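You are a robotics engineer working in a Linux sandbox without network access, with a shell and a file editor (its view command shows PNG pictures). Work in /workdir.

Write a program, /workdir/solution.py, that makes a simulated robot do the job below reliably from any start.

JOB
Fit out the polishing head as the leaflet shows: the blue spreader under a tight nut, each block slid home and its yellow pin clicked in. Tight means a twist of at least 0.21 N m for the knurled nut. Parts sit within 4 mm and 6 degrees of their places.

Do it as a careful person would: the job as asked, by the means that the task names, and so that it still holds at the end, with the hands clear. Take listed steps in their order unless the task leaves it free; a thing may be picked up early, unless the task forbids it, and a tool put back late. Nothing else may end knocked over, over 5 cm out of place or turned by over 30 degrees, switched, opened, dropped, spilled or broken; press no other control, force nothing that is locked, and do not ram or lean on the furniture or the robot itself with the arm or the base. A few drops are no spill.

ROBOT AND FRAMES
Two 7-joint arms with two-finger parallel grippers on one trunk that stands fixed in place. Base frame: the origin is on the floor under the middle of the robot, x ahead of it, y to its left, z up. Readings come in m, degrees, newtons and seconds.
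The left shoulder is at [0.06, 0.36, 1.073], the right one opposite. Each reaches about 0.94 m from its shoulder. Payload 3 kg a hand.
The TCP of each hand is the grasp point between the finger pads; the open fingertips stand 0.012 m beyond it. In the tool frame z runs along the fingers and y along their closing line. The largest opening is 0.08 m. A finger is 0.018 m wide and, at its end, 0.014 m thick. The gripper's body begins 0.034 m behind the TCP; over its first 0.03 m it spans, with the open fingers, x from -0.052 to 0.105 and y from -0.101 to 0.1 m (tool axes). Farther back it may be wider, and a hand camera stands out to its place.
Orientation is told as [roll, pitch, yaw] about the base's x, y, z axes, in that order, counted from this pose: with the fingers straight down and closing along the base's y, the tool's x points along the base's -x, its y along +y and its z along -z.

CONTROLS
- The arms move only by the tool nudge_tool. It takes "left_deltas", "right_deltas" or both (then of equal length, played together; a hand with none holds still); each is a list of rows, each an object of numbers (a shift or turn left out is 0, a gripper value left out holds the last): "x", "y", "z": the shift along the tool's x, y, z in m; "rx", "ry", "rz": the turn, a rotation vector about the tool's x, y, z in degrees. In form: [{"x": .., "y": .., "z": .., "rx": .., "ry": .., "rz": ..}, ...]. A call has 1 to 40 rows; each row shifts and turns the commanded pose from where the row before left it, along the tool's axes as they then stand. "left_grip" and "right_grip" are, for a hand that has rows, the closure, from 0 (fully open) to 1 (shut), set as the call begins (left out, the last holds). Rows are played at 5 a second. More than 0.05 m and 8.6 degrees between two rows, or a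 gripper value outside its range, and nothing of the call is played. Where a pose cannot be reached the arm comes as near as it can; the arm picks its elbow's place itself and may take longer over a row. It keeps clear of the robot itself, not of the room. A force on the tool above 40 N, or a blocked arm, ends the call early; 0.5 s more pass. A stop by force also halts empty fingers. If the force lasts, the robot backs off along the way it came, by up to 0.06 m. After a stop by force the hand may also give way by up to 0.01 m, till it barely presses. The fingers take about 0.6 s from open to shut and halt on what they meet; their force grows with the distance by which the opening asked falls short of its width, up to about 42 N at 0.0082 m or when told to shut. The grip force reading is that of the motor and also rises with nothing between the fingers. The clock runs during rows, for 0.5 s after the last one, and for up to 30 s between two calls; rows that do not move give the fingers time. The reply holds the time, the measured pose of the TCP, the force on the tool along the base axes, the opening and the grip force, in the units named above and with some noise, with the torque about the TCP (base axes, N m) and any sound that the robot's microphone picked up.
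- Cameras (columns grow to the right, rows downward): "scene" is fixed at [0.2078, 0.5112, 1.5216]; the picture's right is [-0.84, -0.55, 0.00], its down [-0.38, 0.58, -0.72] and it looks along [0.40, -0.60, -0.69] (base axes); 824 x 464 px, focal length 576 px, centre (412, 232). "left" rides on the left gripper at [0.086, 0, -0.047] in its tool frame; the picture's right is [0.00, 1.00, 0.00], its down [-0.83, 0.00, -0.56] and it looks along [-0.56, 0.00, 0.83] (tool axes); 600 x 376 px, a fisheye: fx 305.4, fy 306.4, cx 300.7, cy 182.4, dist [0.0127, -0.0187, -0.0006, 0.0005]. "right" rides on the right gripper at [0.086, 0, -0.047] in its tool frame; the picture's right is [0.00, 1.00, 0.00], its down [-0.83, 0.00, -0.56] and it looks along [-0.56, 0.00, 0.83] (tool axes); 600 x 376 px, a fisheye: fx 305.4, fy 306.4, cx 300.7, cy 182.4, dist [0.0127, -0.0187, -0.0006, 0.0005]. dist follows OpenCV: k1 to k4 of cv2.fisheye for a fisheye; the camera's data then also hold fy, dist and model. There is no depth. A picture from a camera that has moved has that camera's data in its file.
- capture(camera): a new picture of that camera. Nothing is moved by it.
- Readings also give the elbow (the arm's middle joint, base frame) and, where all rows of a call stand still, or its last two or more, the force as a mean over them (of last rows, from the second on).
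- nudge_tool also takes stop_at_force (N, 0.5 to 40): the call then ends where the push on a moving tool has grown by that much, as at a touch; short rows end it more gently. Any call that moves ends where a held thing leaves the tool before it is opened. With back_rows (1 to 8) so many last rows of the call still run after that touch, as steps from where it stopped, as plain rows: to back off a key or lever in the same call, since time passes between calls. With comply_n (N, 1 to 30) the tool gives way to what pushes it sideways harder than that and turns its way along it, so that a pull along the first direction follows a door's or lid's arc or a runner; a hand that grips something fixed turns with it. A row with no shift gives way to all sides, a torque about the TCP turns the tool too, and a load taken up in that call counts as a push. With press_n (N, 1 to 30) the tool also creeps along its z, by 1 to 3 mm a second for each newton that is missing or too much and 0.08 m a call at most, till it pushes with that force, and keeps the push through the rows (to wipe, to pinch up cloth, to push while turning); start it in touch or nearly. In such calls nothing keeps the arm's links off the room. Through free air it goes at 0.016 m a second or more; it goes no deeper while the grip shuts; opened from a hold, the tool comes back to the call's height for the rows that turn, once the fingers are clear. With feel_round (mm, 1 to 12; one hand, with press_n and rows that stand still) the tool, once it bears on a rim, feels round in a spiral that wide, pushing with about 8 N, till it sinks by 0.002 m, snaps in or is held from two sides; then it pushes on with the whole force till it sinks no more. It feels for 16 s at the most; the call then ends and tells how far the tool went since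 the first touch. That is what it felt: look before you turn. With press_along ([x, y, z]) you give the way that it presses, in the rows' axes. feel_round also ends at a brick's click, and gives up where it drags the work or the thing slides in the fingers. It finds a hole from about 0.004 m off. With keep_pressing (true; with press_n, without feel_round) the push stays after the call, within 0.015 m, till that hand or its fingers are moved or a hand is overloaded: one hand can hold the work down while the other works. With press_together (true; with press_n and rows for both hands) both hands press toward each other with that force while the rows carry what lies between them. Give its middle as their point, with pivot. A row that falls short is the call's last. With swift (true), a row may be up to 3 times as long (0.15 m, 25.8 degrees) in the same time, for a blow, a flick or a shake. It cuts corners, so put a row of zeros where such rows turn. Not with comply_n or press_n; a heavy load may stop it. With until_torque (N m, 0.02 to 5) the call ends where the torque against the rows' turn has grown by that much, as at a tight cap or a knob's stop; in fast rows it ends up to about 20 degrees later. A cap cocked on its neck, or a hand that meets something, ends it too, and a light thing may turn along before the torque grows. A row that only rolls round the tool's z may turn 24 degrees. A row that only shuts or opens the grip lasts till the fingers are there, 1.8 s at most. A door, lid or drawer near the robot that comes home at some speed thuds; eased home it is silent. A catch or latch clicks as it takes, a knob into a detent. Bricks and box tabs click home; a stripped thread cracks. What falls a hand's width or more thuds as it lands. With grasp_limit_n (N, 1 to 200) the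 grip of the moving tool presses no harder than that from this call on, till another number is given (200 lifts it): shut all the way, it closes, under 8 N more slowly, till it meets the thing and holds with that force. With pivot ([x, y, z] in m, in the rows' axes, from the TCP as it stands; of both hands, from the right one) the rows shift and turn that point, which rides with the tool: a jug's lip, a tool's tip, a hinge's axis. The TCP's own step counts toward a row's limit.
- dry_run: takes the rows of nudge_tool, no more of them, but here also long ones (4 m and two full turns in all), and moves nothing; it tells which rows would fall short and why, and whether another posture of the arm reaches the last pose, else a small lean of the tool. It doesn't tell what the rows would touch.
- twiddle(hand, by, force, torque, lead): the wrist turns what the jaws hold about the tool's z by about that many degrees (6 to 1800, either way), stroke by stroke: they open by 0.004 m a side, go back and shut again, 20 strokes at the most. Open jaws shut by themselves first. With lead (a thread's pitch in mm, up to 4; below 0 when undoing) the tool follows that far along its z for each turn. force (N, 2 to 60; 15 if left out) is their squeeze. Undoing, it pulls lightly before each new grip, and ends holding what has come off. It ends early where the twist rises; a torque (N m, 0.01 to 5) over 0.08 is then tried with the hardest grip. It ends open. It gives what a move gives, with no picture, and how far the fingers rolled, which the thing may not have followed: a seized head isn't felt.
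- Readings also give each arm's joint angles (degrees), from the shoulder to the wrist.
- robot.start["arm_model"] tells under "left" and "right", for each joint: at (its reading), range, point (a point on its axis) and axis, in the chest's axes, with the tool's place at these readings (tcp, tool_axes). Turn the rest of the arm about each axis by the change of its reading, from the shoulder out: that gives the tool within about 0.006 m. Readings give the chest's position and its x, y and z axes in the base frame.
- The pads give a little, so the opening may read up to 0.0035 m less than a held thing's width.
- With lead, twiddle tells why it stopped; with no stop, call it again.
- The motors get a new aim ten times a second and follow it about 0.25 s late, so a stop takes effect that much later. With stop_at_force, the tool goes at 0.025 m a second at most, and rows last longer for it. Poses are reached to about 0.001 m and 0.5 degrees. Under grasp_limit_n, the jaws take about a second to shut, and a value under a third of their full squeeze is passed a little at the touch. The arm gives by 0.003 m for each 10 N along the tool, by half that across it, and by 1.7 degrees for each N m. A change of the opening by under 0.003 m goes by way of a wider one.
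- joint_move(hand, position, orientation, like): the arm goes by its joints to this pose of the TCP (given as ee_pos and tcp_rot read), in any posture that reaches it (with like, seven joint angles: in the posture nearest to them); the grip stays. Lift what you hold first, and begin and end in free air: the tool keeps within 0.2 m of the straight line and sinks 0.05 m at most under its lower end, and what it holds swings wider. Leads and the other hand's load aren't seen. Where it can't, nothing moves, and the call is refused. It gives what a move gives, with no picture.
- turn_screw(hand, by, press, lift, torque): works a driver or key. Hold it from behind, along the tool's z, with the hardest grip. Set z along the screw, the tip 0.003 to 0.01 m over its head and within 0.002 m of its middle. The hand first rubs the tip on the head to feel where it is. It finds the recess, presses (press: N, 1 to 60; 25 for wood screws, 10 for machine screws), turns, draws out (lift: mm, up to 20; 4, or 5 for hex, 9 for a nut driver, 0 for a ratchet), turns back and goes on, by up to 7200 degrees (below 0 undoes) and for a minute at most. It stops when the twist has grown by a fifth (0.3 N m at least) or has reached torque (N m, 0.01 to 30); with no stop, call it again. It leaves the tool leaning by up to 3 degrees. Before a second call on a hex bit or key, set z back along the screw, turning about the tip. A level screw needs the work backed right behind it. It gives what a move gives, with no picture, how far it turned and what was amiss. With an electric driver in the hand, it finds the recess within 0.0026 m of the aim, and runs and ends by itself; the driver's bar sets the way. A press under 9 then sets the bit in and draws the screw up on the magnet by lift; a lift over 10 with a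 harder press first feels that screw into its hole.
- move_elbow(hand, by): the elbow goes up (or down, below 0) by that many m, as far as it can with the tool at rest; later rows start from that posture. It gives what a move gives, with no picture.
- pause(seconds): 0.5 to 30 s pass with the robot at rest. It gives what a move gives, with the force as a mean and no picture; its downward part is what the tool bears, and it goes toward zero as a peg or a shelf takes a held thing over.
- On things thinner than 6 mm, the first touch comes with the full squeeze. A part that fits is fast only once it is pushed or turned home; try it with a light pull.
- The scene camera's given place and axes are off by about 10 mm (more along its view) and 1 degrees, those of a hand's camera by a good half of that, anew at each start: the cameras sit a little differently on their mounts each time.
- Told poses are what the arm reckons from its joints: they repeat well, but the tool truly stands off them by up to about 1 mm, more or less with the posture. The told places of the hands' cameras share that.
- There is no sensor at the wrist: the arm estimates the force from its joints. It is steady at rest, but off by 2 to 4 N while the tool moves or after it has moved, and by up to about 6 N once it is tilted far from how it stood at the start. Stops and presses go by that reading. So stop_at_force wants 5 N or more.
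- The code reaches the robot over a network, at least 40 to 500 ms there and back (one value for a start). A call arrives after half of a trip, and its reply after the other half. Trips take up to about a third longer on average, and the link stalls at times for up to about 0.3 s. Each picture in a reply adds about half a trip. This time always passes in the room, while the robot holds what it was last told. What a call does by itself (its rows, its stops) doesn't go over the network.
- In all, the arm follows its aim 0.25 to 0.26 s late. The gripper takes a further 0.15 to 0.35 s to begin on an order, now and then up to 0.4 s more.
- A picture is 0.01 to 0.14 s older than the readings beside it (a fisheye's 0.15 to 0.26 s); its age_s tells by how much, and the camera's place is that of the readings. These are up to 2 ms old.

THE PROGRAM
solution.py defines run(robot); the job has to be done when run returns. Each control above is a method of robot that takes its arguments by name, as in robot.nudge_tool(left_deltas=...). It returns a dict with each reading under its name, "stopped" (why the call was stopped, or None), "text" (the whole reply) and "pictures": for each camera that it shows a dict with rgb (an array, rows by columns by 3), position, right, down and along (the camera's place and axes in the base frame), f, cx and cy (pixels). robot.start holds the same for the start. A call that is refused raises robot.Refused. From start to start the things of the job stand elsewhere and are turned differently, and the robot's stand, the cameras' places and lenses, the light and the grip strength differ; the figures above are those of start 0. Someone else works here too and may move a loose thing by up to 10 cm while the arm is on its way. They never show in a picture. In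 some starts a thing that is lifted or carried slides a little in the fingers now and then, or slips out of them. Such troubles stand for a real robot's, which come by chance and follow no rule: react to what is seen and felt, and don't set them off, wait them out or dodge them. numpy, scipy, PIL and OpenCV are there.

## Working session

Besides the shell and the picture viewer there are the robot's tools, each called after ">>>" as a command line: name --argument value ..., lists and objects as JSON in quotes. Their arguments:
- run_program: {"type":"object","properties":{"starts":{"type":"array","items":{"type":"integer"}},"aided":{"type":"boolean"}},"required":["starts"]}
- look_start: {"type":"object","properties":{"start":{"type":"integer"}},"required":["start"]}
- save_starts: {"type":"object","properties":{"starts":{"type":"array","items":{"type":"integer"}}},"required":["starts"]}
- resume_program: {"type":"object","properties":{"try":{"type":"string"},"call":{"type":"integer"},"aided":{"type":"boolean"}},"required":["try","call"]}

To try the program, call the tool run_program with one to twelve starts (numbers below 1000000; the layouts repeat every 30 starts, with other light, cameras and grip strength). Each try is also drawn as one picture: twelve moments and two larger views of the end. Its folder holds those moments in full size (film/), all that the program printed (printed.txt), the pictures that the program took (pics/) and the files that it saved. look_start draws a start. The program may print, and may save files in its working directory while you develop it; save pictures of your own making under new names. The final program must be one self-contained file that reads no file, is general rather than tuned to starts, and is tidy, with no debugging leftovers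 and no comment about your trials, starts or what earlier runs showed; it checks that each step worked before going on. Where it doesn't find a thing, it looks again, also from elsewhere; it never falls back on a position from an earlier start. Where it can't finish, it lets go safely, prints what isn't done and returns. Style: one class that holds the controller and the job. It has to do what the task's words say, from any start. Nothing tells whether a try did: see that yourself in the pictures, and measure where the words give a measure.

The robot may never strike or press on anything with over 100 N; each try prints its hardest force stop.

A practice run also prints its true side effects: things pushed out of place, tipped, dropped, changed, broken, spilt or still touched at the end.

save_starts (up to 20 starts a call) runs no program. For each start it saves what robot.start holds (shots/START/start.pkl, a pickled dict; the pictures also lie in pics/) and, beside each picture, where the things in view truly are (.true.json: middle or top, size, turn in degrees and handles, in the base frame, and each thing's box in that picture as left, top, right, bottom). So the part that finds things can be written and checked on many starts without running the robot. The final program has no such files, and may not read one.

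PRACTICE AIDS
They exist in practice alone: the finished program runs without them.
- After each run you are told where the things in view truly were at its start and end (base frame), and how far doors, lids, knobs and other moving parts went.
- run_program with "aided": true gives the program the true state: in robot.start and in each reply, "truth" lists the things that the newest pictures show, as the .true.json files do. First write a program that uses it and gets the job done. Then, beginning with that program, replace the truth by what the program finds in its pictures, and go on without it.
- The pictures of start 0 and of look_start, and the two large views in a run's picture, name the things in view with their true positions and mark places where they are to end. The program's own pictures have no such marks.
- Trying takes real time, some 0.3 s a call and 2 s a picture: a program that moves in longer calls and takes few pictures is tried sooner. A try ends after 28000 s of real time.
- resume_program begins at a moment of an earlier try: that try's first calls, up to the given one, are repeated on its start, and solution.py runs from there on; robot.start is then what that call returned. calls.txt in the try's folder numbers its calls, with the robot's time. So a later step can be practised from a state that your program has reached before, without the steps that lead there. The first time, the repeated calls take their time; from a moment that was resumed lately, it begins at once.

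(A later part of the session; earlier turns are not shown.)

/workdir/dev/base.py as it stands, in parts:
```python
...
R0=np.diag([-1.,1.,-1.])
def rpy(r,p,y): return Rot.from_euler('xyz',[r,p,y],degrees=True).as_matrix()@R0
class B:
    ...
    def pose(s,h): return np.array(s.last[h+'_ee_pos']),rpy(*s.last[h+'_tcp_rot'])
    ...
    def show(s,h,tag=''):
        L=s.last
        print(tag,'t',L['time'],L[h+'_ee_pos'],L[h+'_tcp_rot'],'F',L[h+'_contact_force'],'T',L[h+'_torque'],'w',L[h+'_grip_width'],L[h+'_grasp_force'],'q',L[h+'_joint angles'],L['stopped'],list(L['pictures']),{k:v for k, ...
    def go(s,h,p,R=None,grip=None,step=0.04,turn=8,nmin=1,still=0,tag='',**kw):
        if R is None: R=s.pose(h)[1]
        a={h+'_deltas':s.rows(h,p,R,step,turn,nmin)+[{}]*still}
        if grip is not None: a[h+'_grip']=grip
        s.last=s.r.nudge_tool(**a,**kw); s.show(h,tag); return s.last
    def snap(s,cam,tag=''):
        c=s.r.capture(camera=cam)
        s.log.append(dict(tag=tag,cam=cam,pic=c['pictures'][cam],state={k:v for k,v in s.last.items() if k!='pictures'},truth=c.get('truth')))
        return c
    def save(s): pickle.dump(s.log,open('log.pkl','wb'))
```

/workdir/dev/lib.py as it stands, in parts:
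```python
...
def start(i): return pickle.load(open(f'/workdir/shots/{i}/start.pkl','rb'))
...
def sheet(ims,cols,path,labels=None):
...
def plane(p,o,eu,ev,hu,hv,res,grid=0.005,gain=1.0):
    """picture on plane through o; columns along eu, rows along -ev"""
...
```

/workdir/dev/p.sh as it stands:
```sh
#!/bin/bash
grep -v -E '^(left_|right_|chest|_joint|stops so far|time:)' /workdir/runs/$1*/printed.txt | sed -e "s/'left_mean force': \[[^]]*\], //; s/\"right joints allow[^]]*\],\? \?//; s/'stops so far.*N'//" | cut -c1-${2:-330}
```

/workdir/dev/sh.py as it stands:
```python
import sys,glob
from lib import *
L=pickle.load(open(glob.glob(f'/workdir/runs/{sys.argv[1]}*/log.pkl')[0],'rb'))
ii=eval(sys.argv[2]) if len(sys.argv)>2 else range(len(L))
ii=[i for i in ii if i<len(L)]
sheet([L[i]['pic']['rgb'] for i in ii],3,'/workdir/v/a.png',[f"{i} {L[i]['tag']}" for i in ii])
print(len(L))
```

View /workdir/v/a.png

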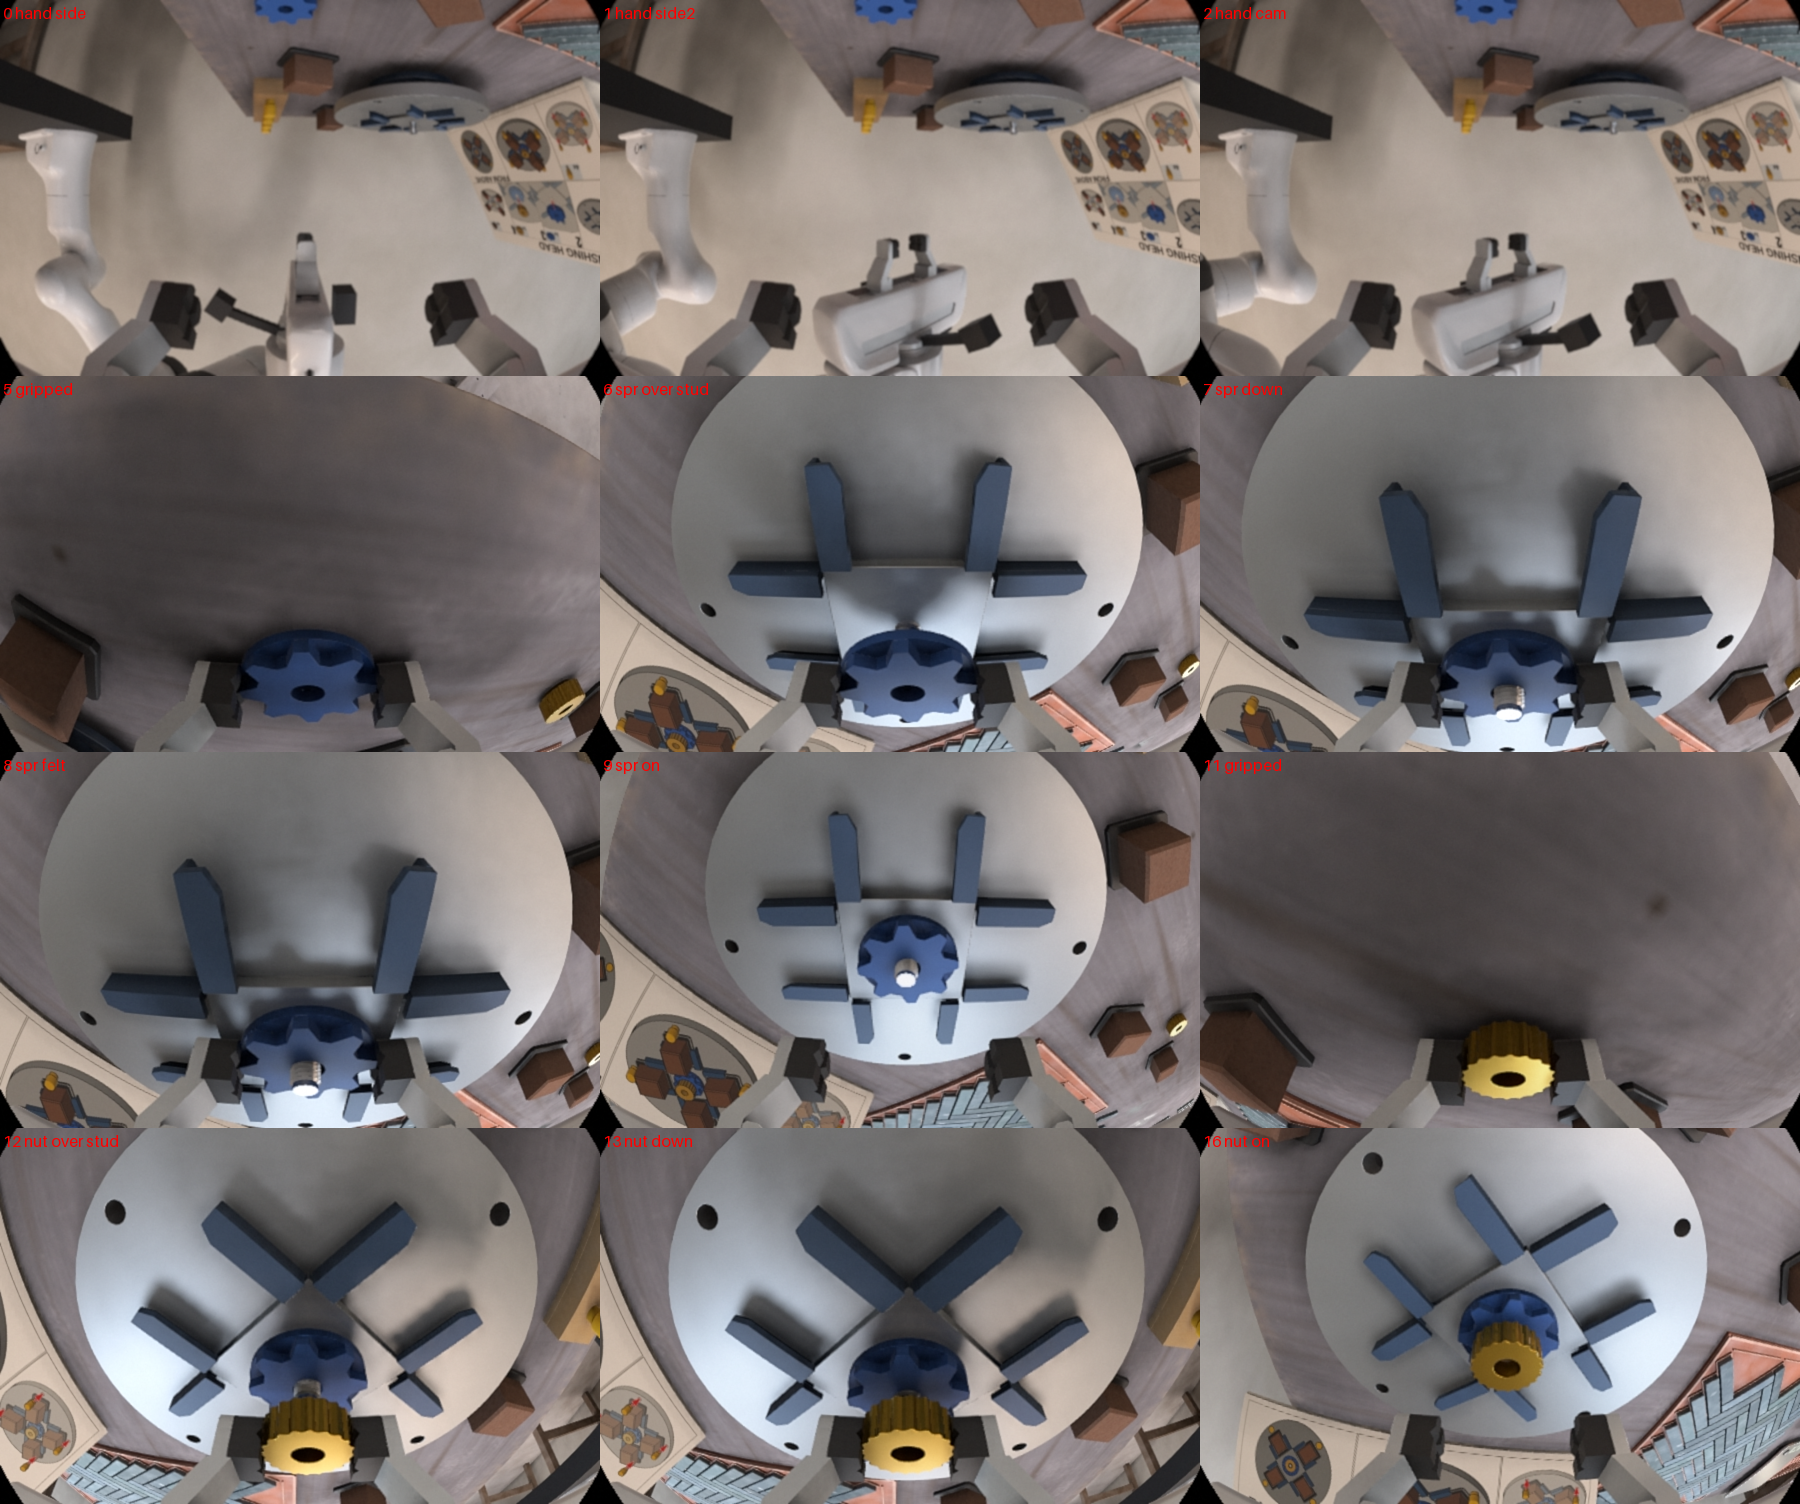

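```bash
cd /workdir/dev; cat > t6.py <<'EOF'
from lib import *
from base import rpy
L=pickle.load(open('/workdir/runs/005_start0/log.pkl','rb'))
l=L[0]; p=np.array(l['state']['right_ee_pos']); R=rpy(*l['state']['right_tcp_rot'])
a=plane(l['pic'],p,R[:,0],-R[:,2],(-.08,.13),(-.03,.15),2e-4,grid=0.01,gain=1.5)
l=L[1]; p=np.array(l['state']['right_ee_pos']); R=rpy(*l['state']['right_tcp_rot'])
b=plane(l['pic'],p,R[:,1],-R[:,2],(-.08,.08),(-.03,.15),2e-4,grid=0.01,gain=1.5)
Image.fromarray(np.hstack([a,b])).save('/workdir/v/a.png')
EOF
python3 t6.py
cd /workdir; cat dev/base.py > solution.py; cat >> solution.py <<'EOF'
def run(robot):
    b=B(robot); h='right'
    H=np.array([0.7447,-0.1743,0.7636])
    def ax(d): a=np.radians(d); return np.array([np.cos(a),np.sin(a),0])
    def tail(): print('   TEXT',[l for l in b.last['text'].split('\n') if not l.startswith(('left_','right_','chest','time'))])
    Z=np.array([0,0,1.])
    b.go(h,(0.602,-0.1,0.85),rpy(0,0,-22),grip=0.35)
    b.go(h,(0.602,-0.1,0.79),rpy(0,0,-22),still=2); b.snap(h,'over blk')
    b.go(h,(0.602,-0.1,0.750),rpy(0,0,-22),step=0.01,still=2)
    b.last=robot.nudge_tool(right_deltas=[{}],right_grip=1); b.show(h,'grip'); b.snap(h,'gripped')
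    b.go(h,(0.602,-0.1,0.84))
    e=ax(135)
    b.go(h,H+e*0.099+Z*0.06,rpy(0,0,-45))
    b.go(h,H+e*0.099+Z*0.036,rpy(0,0,-45),still=2); b.snap(h,'blk over')
    b.go(h,H+e*0.099+Z*0.026,rpy(0,0,-45),step=0.002,stop_at_force=5,tag='down'); tail(); b.snap(h,'blk down')
    p,R=b.pose(h)
    b.go(h,p-e*0.047,R,step=0.003,stop_at_force=12,tag='slide'); tail(); b.snap(h,'blk slid')
    b.last=robot.pause(seconds=0.5); b.show(h,'pause')
    b.last=robot.nudge_tool(right_deltas=[{}],right_grip=0.45); b.show(h,'open')
    p,R=b.pose(h)
    b.go(h,p+Z*0.06,still=2); b.snap(h,'blk home')
    b.go(h,(0.555,-0.185,0.85),rpy(0,0,-8+90),grip=0.6)
    b.go(h,(0.555,-0.185,0.80),rpy(0,0,-8+90),still=2); b.snap(h,'over pin')
    b.go(h,(0.555,-0.185,0.761),step=0.01,still=2)
    b.last=robot.nudge_tool(right_deltas=[{}],right_grip=1); b.show(h,'grip'); b.snap(h,'gripped')
    b.go(h,(0.555,-0.185,0.785),step=0.004,tag='pull'); tail()
    b.go(h,(0.555,-0.185,0.86),still=2); b.snap(h,'pin in hand')
    b.go(h,H+e*0.094+Z*0.09,rpy(0,0,-45))
    b.go(h,H+e*0.094+Z*0.038,rpy(0,0,-45),still=2); b.snap(h,'pin over')
    b.go(h,H+e*0.094+Z*0.014,rpy(0,0,-45),step=0.002,stop_at_force=6,tag='down'); tail(); b.snap(h,'pin down')
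    b.last=robot.nudge_tool(right_deltas=[{}]*3,press_n=20,feel_round=3); b.show(h,'feel'); tail(); b.snap(h,'pin felt')
    p,R=b.pose(h)
    b.go(h,p+Z*0.004,step=0.001,stop_at_force=6,tag='pull'); tail()
    b.last=robot.nudge_tool(right_deltas=[{}],right_grip=0.6); b.show(h,'open')
    b.go(h,p+Z*0.06,still=2); b.snap(h,'pin on')
    b.save()
EOF
tail -3 runs/005_start0/calls.txt
```

```text
44 216.6 s capture
45 218.3 s nudge_tool
46 218.6 s capture
```

View /workdir/v/a.png

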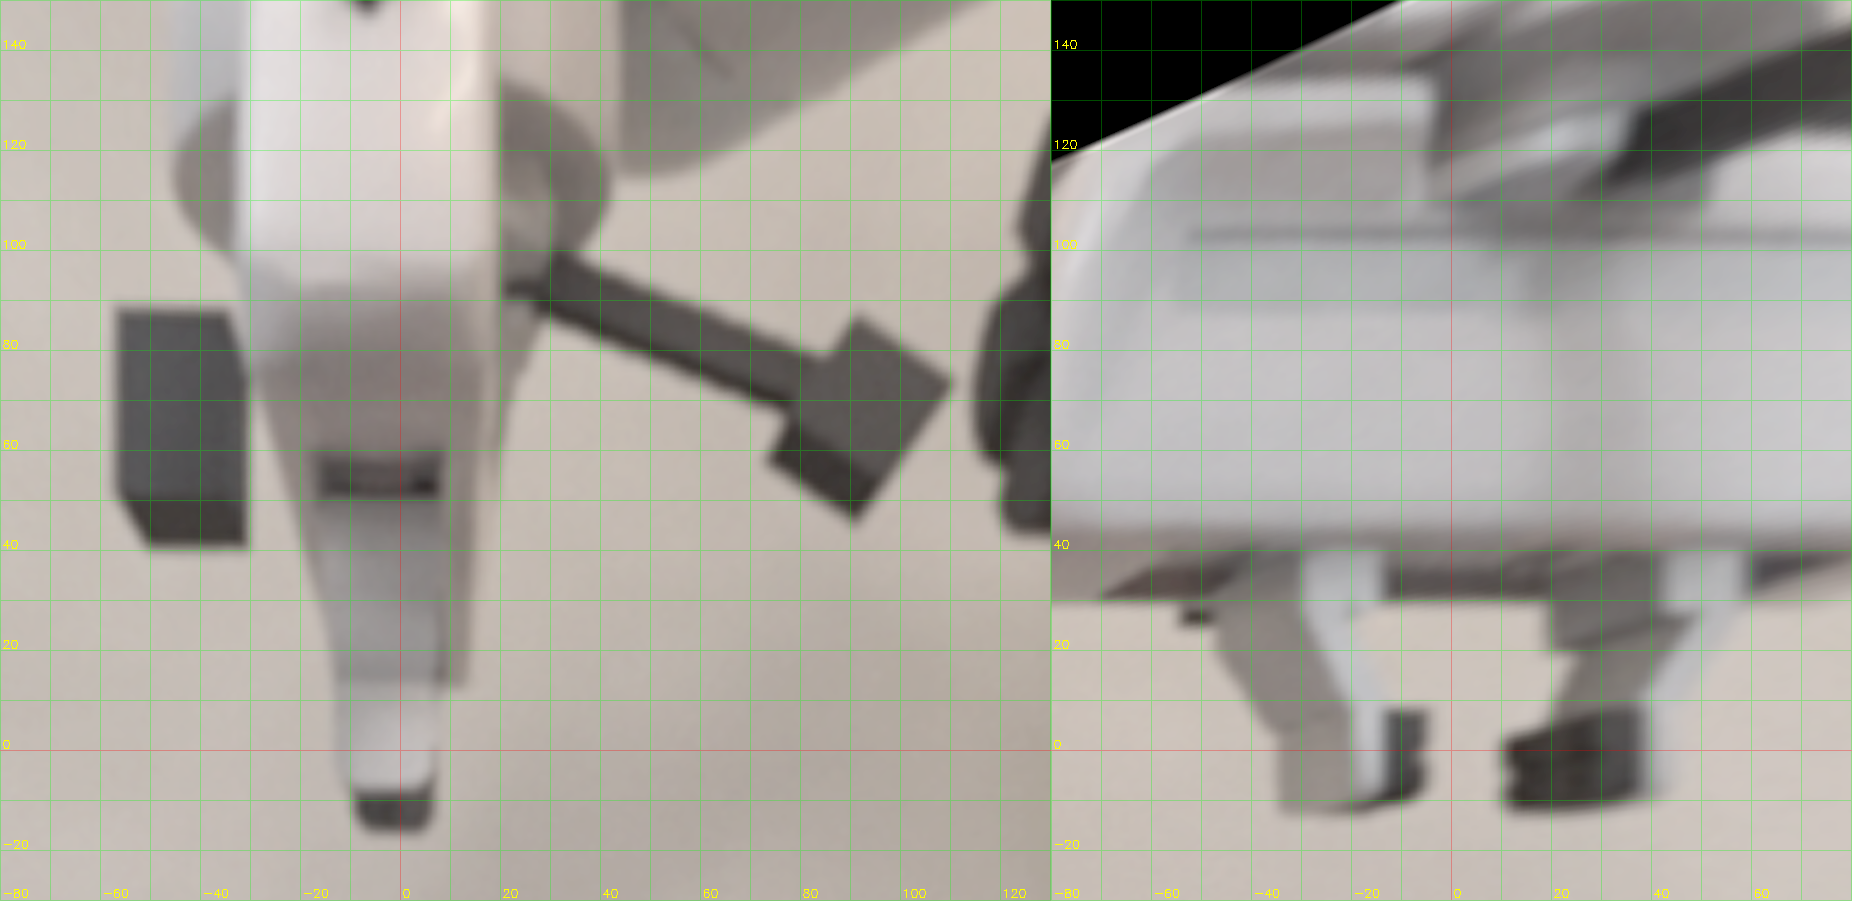

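>>> resume_program --try "runs/005_start0" --call 46 --aided true

```text
start 0: the program ran to its end; ended at 280 s after 38 calls; force stops 1, the hardest at 40 N; side effects: none; picture: runs/006_start0/film.png
truly, at the start (base frame, m): water spreader middle [0.583, 0.011, 0.724], turned 8.0 degrees; abrasive block middle [0.647, -0.314, 0.738], turned -108.0 degrees; abrasive block middle [0.602, -0.1, 0.738], turned 158.0 degrees; abrasive block middle [0.644, 0.259, 0.738], turned -104.0 degrees; abrasive block middle [0.68, 0.07, 0.738], turned -49.0 degrees; knurled nut middle [0.611, 0.17, 0.728], turned -10.0 degrees; locking pin middle [0.555, -0.185, 0.747], turned -98.0 degrees; locking pin middle [0.55, -0.225, 0.747], turned -98.0 degrees; locking pin middle [0.544, -0.264, 0.747], turned -98.0 degrees; locking pin middle [0.538, -0.304, 0.747], turned -98.0 degrees; pin rack middle [0.547, -0.245, 0.731], turned -98.0 degrees; laid stone strip middle [0.803, 0.052, 0.728], turned 44.0 degrees; laid stone strip middle [0.805, 0.157, 0.728], turned 44.0 degrees; laid stone strip middle [0.816, 0.104, 0.728], turned -46.0 degrees; laid stone strip middle [0.827, 0.051, 0.728], turned 44.0 degrees
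truly, at the end (base frame, m): water spreader middle [0.745, -0.174, 0.773], turned 44.0 degrees; abrasive block middle [0.647, -0.314, 0.738], turned -108.0 degrees; abrasive block middle [0.705, -0.134, 0.782], turned 135.0 degrees; abrasive block middle [0.644, 0.259, 0.738], turned -104.0 degrees; abrasive block middle [0.68, 0.07, 0.738], turned -49.0 degrees; knurled nut middle [0.745, -0.175, 0.786], turned 66.0 degrees; locking pin middle [0.679, -0.109, 0.769], turned 135.0 degrees; locking pin middle [0.549, -0.225, 0.747], turned -98.0 degrees; locking pin middle [0.544, -0.264, 0.747], turned -98.0 degrees; locking pin middle [0.538, -0.304, 0.747], turned -98.0 degrees; pin rack middle [0.547, -0.244, 0.731], turned -98.0 degrees; laid stone strip middle [0.803, 0.052, 0.728], turned 44.0 degrees; laid stone strip middle [0.827, 0.051, 0.728], turned 44.0 degrees; laid stone strip middle [0.851, 0.051, 0.728], turned 44.0 degrees; laid stone strip middle [0.874, 0.05, 0.728], turned 44.0 degrees; laid stone strip middle [0.816, 0.104, 0.728], turned -46.0 degrees
ow lies on the row's line, as far along as the tool got"]
feel t 273.8 [0.6783, -0.1085, 0.7831] [-0.1, -0.4, -45.0] F [-0.8, -1.8, 2.3] T [0.09, 0.04, 0.11] w 0.015 42.1 q [27.3, 44.2, -5.5, 98.2, 5.5, 37.8, 63.9] stopped in row 3 (right hand): it sank and bears again, or is held from two sides; the commanded pose is now the measured one [] {'left_mean force': [-0.45, 0.17, 1.25], 'right_mean force': [-0.64, -1.43, 9.45], "right joints allow a turn about the tool's z of": [80.0, -310.0], 'the right tool went since the first touch': [0.0003, -0.0001, -0.0052], 'heard': 'snap', 'stopped in row 3 (right hand)': 'it sank and bears again, or is held from two sides; the commanded pose is now the measured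 one'}
   TEXT ["right joints allow a turn about the tool's z of: [80.0, -310.0]", 'the right tool went since the first touch: [0.0003, -0.0001, -0.0052]', 'heard: snap', 'stops so far: 1, the hardest at 40 N', 'stopped in row 3 (right hand): it sank and bears again, or is held from two sides; the commanded pose is now the measured one']
pull t 276.1 [0.6783, -0.1086, 0.7832] [0.0, -0.4, -45.0] F [0.7, -1.2, 0.7] T [0.08, 0.13, 0.07] w 0.015 42.0 q [27.2, 44.2, -5.5, 98.2, 5.6, 37.8, 63.9] stopped in row 5 (right hand): the force on the tool changed by as much as was asked; the commanded pose now lies on the row's line, as far along as the tool got [] {"right joints allow a turn about the tool's z of": [80.0, -310.0], 'stopped in row 5 (right hand)': "the force on the tool changed by as much as was asked; the commanded pose now lies on the row's line, as far along as the tool got"}
   TEXT ["right joints allow a turn about the tool's z of: [80.0, -310.0]", 'stops so far: 1, the hardest at 40 N', "stopped in row 5 (right hand): the force on the tool changed by as much as was asked; the commanded pose now lies on the row's line, as far along as the tool got"]
open t 277.5 [0.6784, -0.1086, 0.7832] [0.0, -0.4, -45.0] F [0.7, -1.5, 1.5] T [0.14, 0.03, 0.03] w 0.032 0.0 q [27.2, 44.2, -5.5, 98.2, 5.6, 37.8, 63.9] None [] {'left_mean force': [0.69, -0.99, 1.8], 'right_mean force': [0.85, -1.05, 1.21], "right joints allow a turn about the tool's z of": [80.0, -310.0]}
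 t 279.0 [0.6787, -0.1084, 0.8429] [0.0, -0.4, -45.0] F [0.7, -0.4, 1.9] T [0.07, 0.08, -0.07] w 0.032 0.1 q [27.7, 37.5, -6.1, 99.7, 5.0, 43.0, 64.2] None [] {'left_mean force': [-0.6, 0.51, 1.0], 'right_mean force': [0.66, -1.13, 1.97], "right joints allow a turn about the tool's z of": [80.0, -300.0]}
```

```bash
cd /workdir/dev; ./p.sh 006 260 | grep -E "^(down|slide|pause|grip|pull|   TEXT)"; python3 sh.py 006 "[0,1,2,4,5,6,7,8,9,10,11,12]"
```

```text
grip t 226.5 [0.6025, -0.1004, 0.7502] [0.1, -0.1, -21.7] F [0.2, -1.5, 1.2] T [0.2, -0.19, 0.02] w 0.0335 42.1 q [28.2, 40.0, -2.4, 113.2, 3.4, 26.7, 45.1] None [] {'right_mean force': [0.6, -1.21, 1.16], }
down t 233.5 [0.6747, -0.1045, 0.7942] [0.1, 0.0, -45.0] F [0.5, -1.1, 1.3] T [0.12, -0.04, -0.07] w 0.0335 42.1 q [29.1, 42.7, -7.0, 99.0, 7.6, 38.6, 62.9] stopped in row 6 (right hand): the force on the tool changed by as much as was asked; the commanded pos
   TEXT [", , "stopped in row 6 (right hand): the force on the tool changed by as much as was asked; the commanded pose now lies on the row's line, as far along as the tool got"]
slide t 237.9 [0.705, -0.1344, 0.7943] [0.0, 0.4, -44.6] F [-4.6, 4.1, 2.2] T [0.35, 0.14, 0.09] w 0.0335 41.9 q [25.3, 45.4, -6.9, 93.9, 8.0, 41.4, 59.0] None [] {}
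   TEXT [", ]
pause t 239.5 [0.7051, -0.1344, 0.7943] [0.0, 0.4, -44.6] F [-4.8, 3.9, 1.9] T [0.37, 0.13, 0.09] w 0.0335 41.6 q [25.3, 45.4, -6.9, 93.9, 8.0, 41.4, 59.0] None [] {'right_mean force': [-4.83, 3.99, 2.14]}
grip t 252.8 [0.555, -0.1852, 0.7613] [0.3, 0.1, 81.9] F [0.8, -0.6, 1.8] T [0.09, 0.02, 0.01] w 0.015 41.7 q [6.7, 31.3, 10.7, 129.4, -15.7, 20.8, -51.2] None [] {'right_mean force': [0.57, -1.06, 1.81], }
pull t 255.2 [0.5544, -0.185, 0.7845] [0.3, 0.1, 81.9] F [1.4, -1.1, 0.4] T [0.14, -0.02, -0.04] w 0.015 41.9 q [5.5, 27.8, 12.3, 130.6, -14.5, 23.2, -52.2] None [] {}
   TEXT [", ]
down t 265.3 [0.678, -0.1086, 0.7907] [0.2, 0.2, -45.2] F [1.1, 0.2, -1.7] T [0.17, -0.12, -0.03] w 0.015 42.1 q [26.8, 43.2, -5.1, 98.6, 6.0, 38.3, 63.6] stopped in row 7 (right hand): the force on the tool changed by as much as was asked; the commanded pose 
   TEXT [", , "stopped in row 7 (right hand): the force on the tool changed by as much as was asked; the commanded pose now lies on the row's line, as far along as the tool got"]
   TEXT [", 'the right tool went since the first touch: [0.0003, -0.0001, -0.0052]', 'heard: snap', , 'stopped in row 3 (right hand): it sank and bears again, or is held from two sides; the commanded pose is now the measured one']
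pull t 276.1 [0.6783, -0.1086, 0.7832] [0.0, -0.4, -45.0] F [0.7, -1.2, 0.7] T [0.08, 0.13, 0.07] w 0.015 42.0 q [27.2, 44.2, -5.5, 98.2, 5.6, 37.8, 63.9] stopped in row 5 (right hand): the force on the tool changed by as much as was asked; the commanded pose 
   TEXT [", , "stopped in row 5 (right hand): the force on the tool changed by as much as was asked; the commanded pose now lies on the row's line, as far along as the tool got"]
13
```

View /workdir/v/a.png

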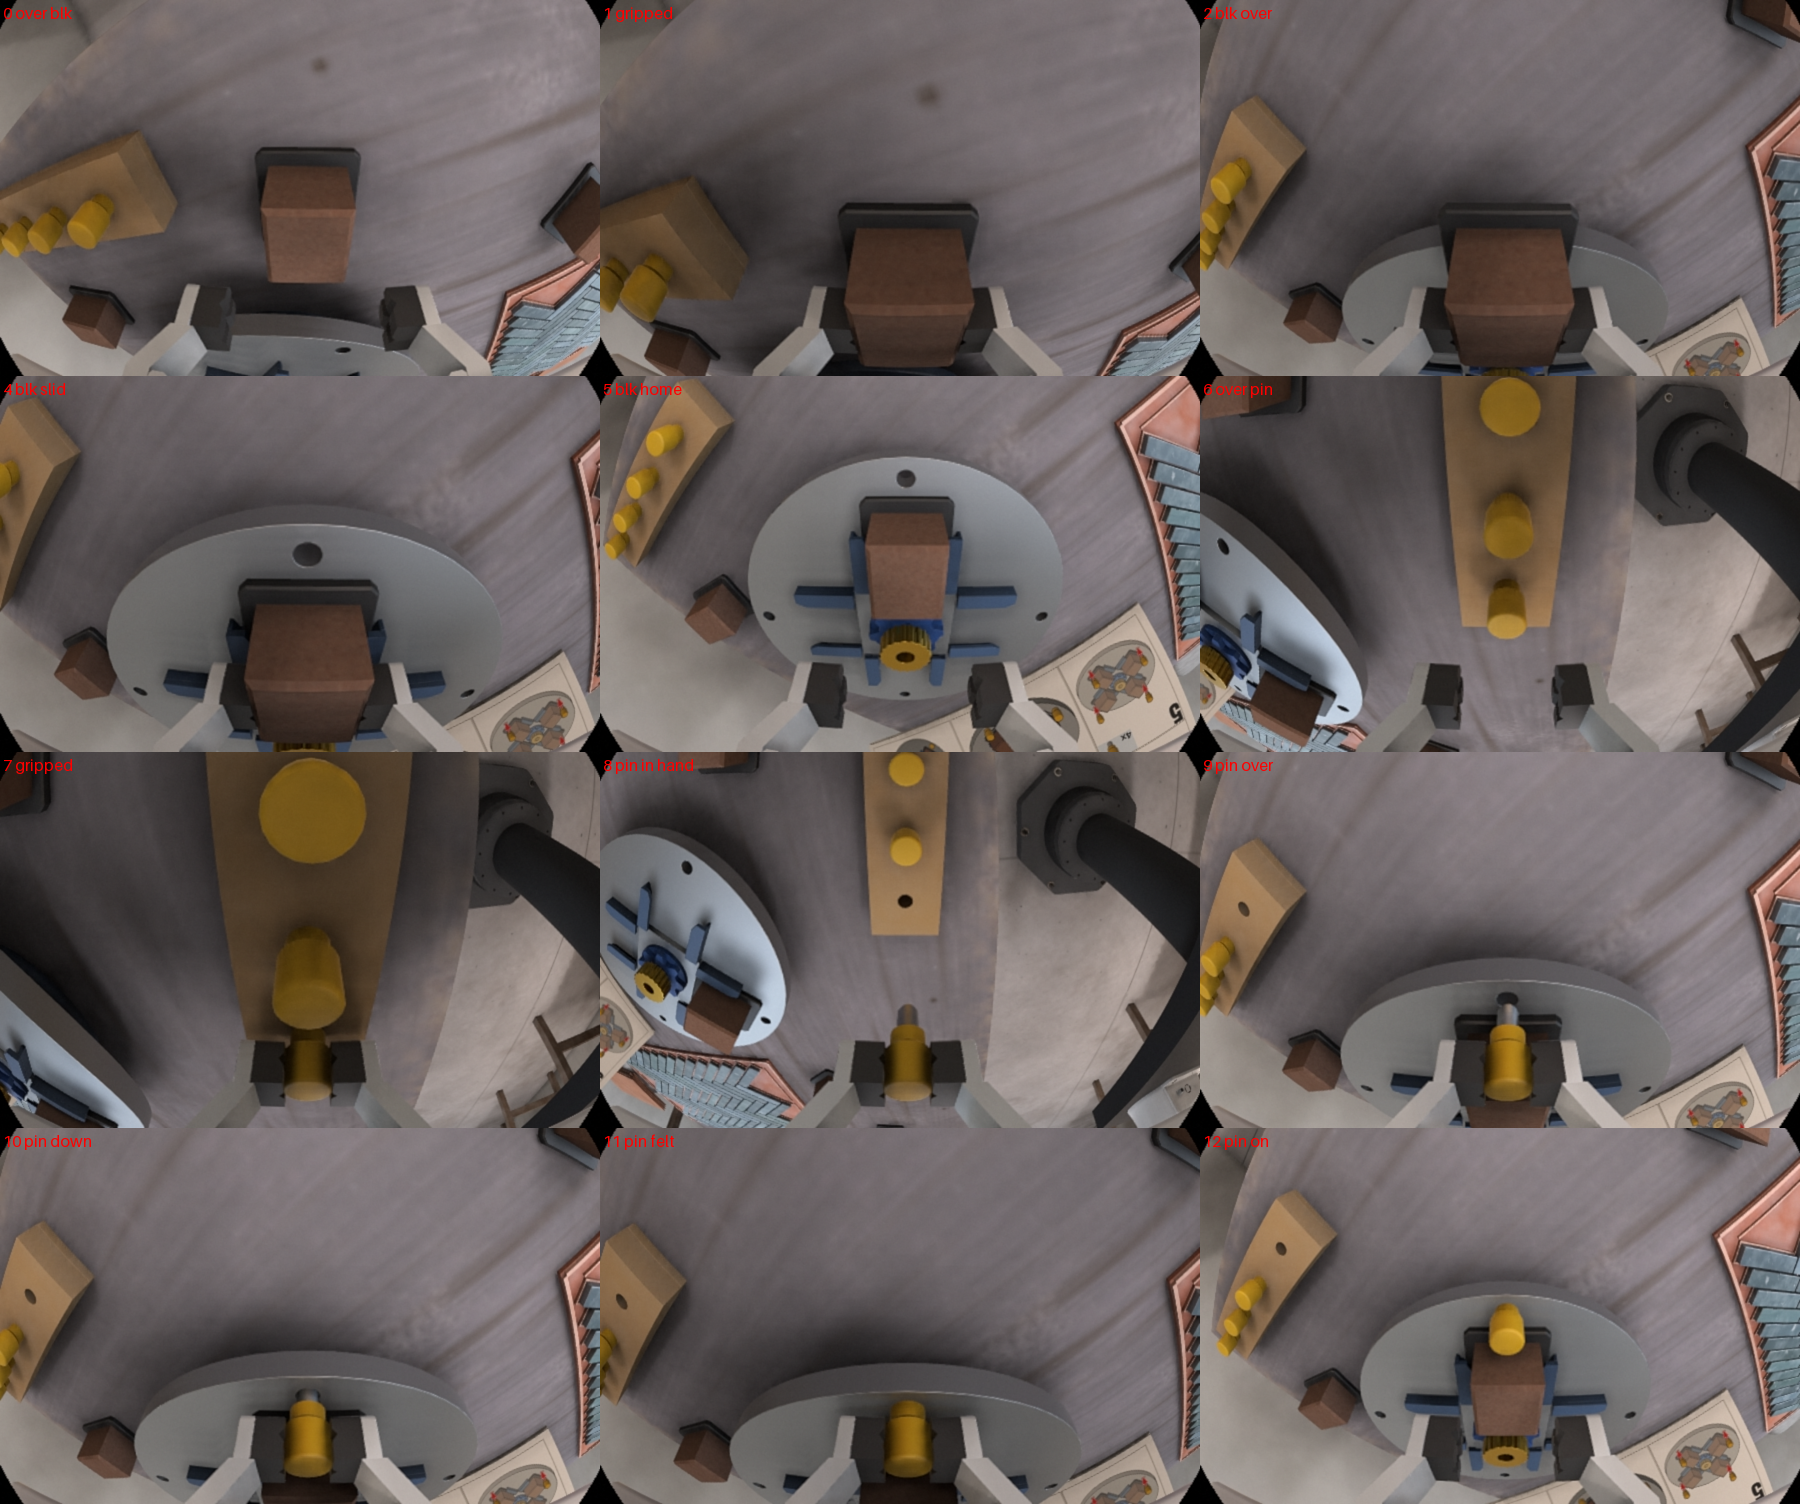

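```bash
cd /workdir
cat > dev/t7.py <<'EOF'
from lib import *
ims=[];ii=[13,20,29,12,15,17,2,10]
for i in ii:
    d=start(i); p=d['pictures']['right']
    m=plane(p,[0,0,0],[0,-1,0],[1,0,0],(0.0,0.9),(0.2,1.3),0.002,grid=0.05,gain=1.5)
    ims.append(m)
sheet(ims,4,'/workdir/v/a.png',ii)
EOF
cd dev; python3 t7.py
```

```text
(no output)
```

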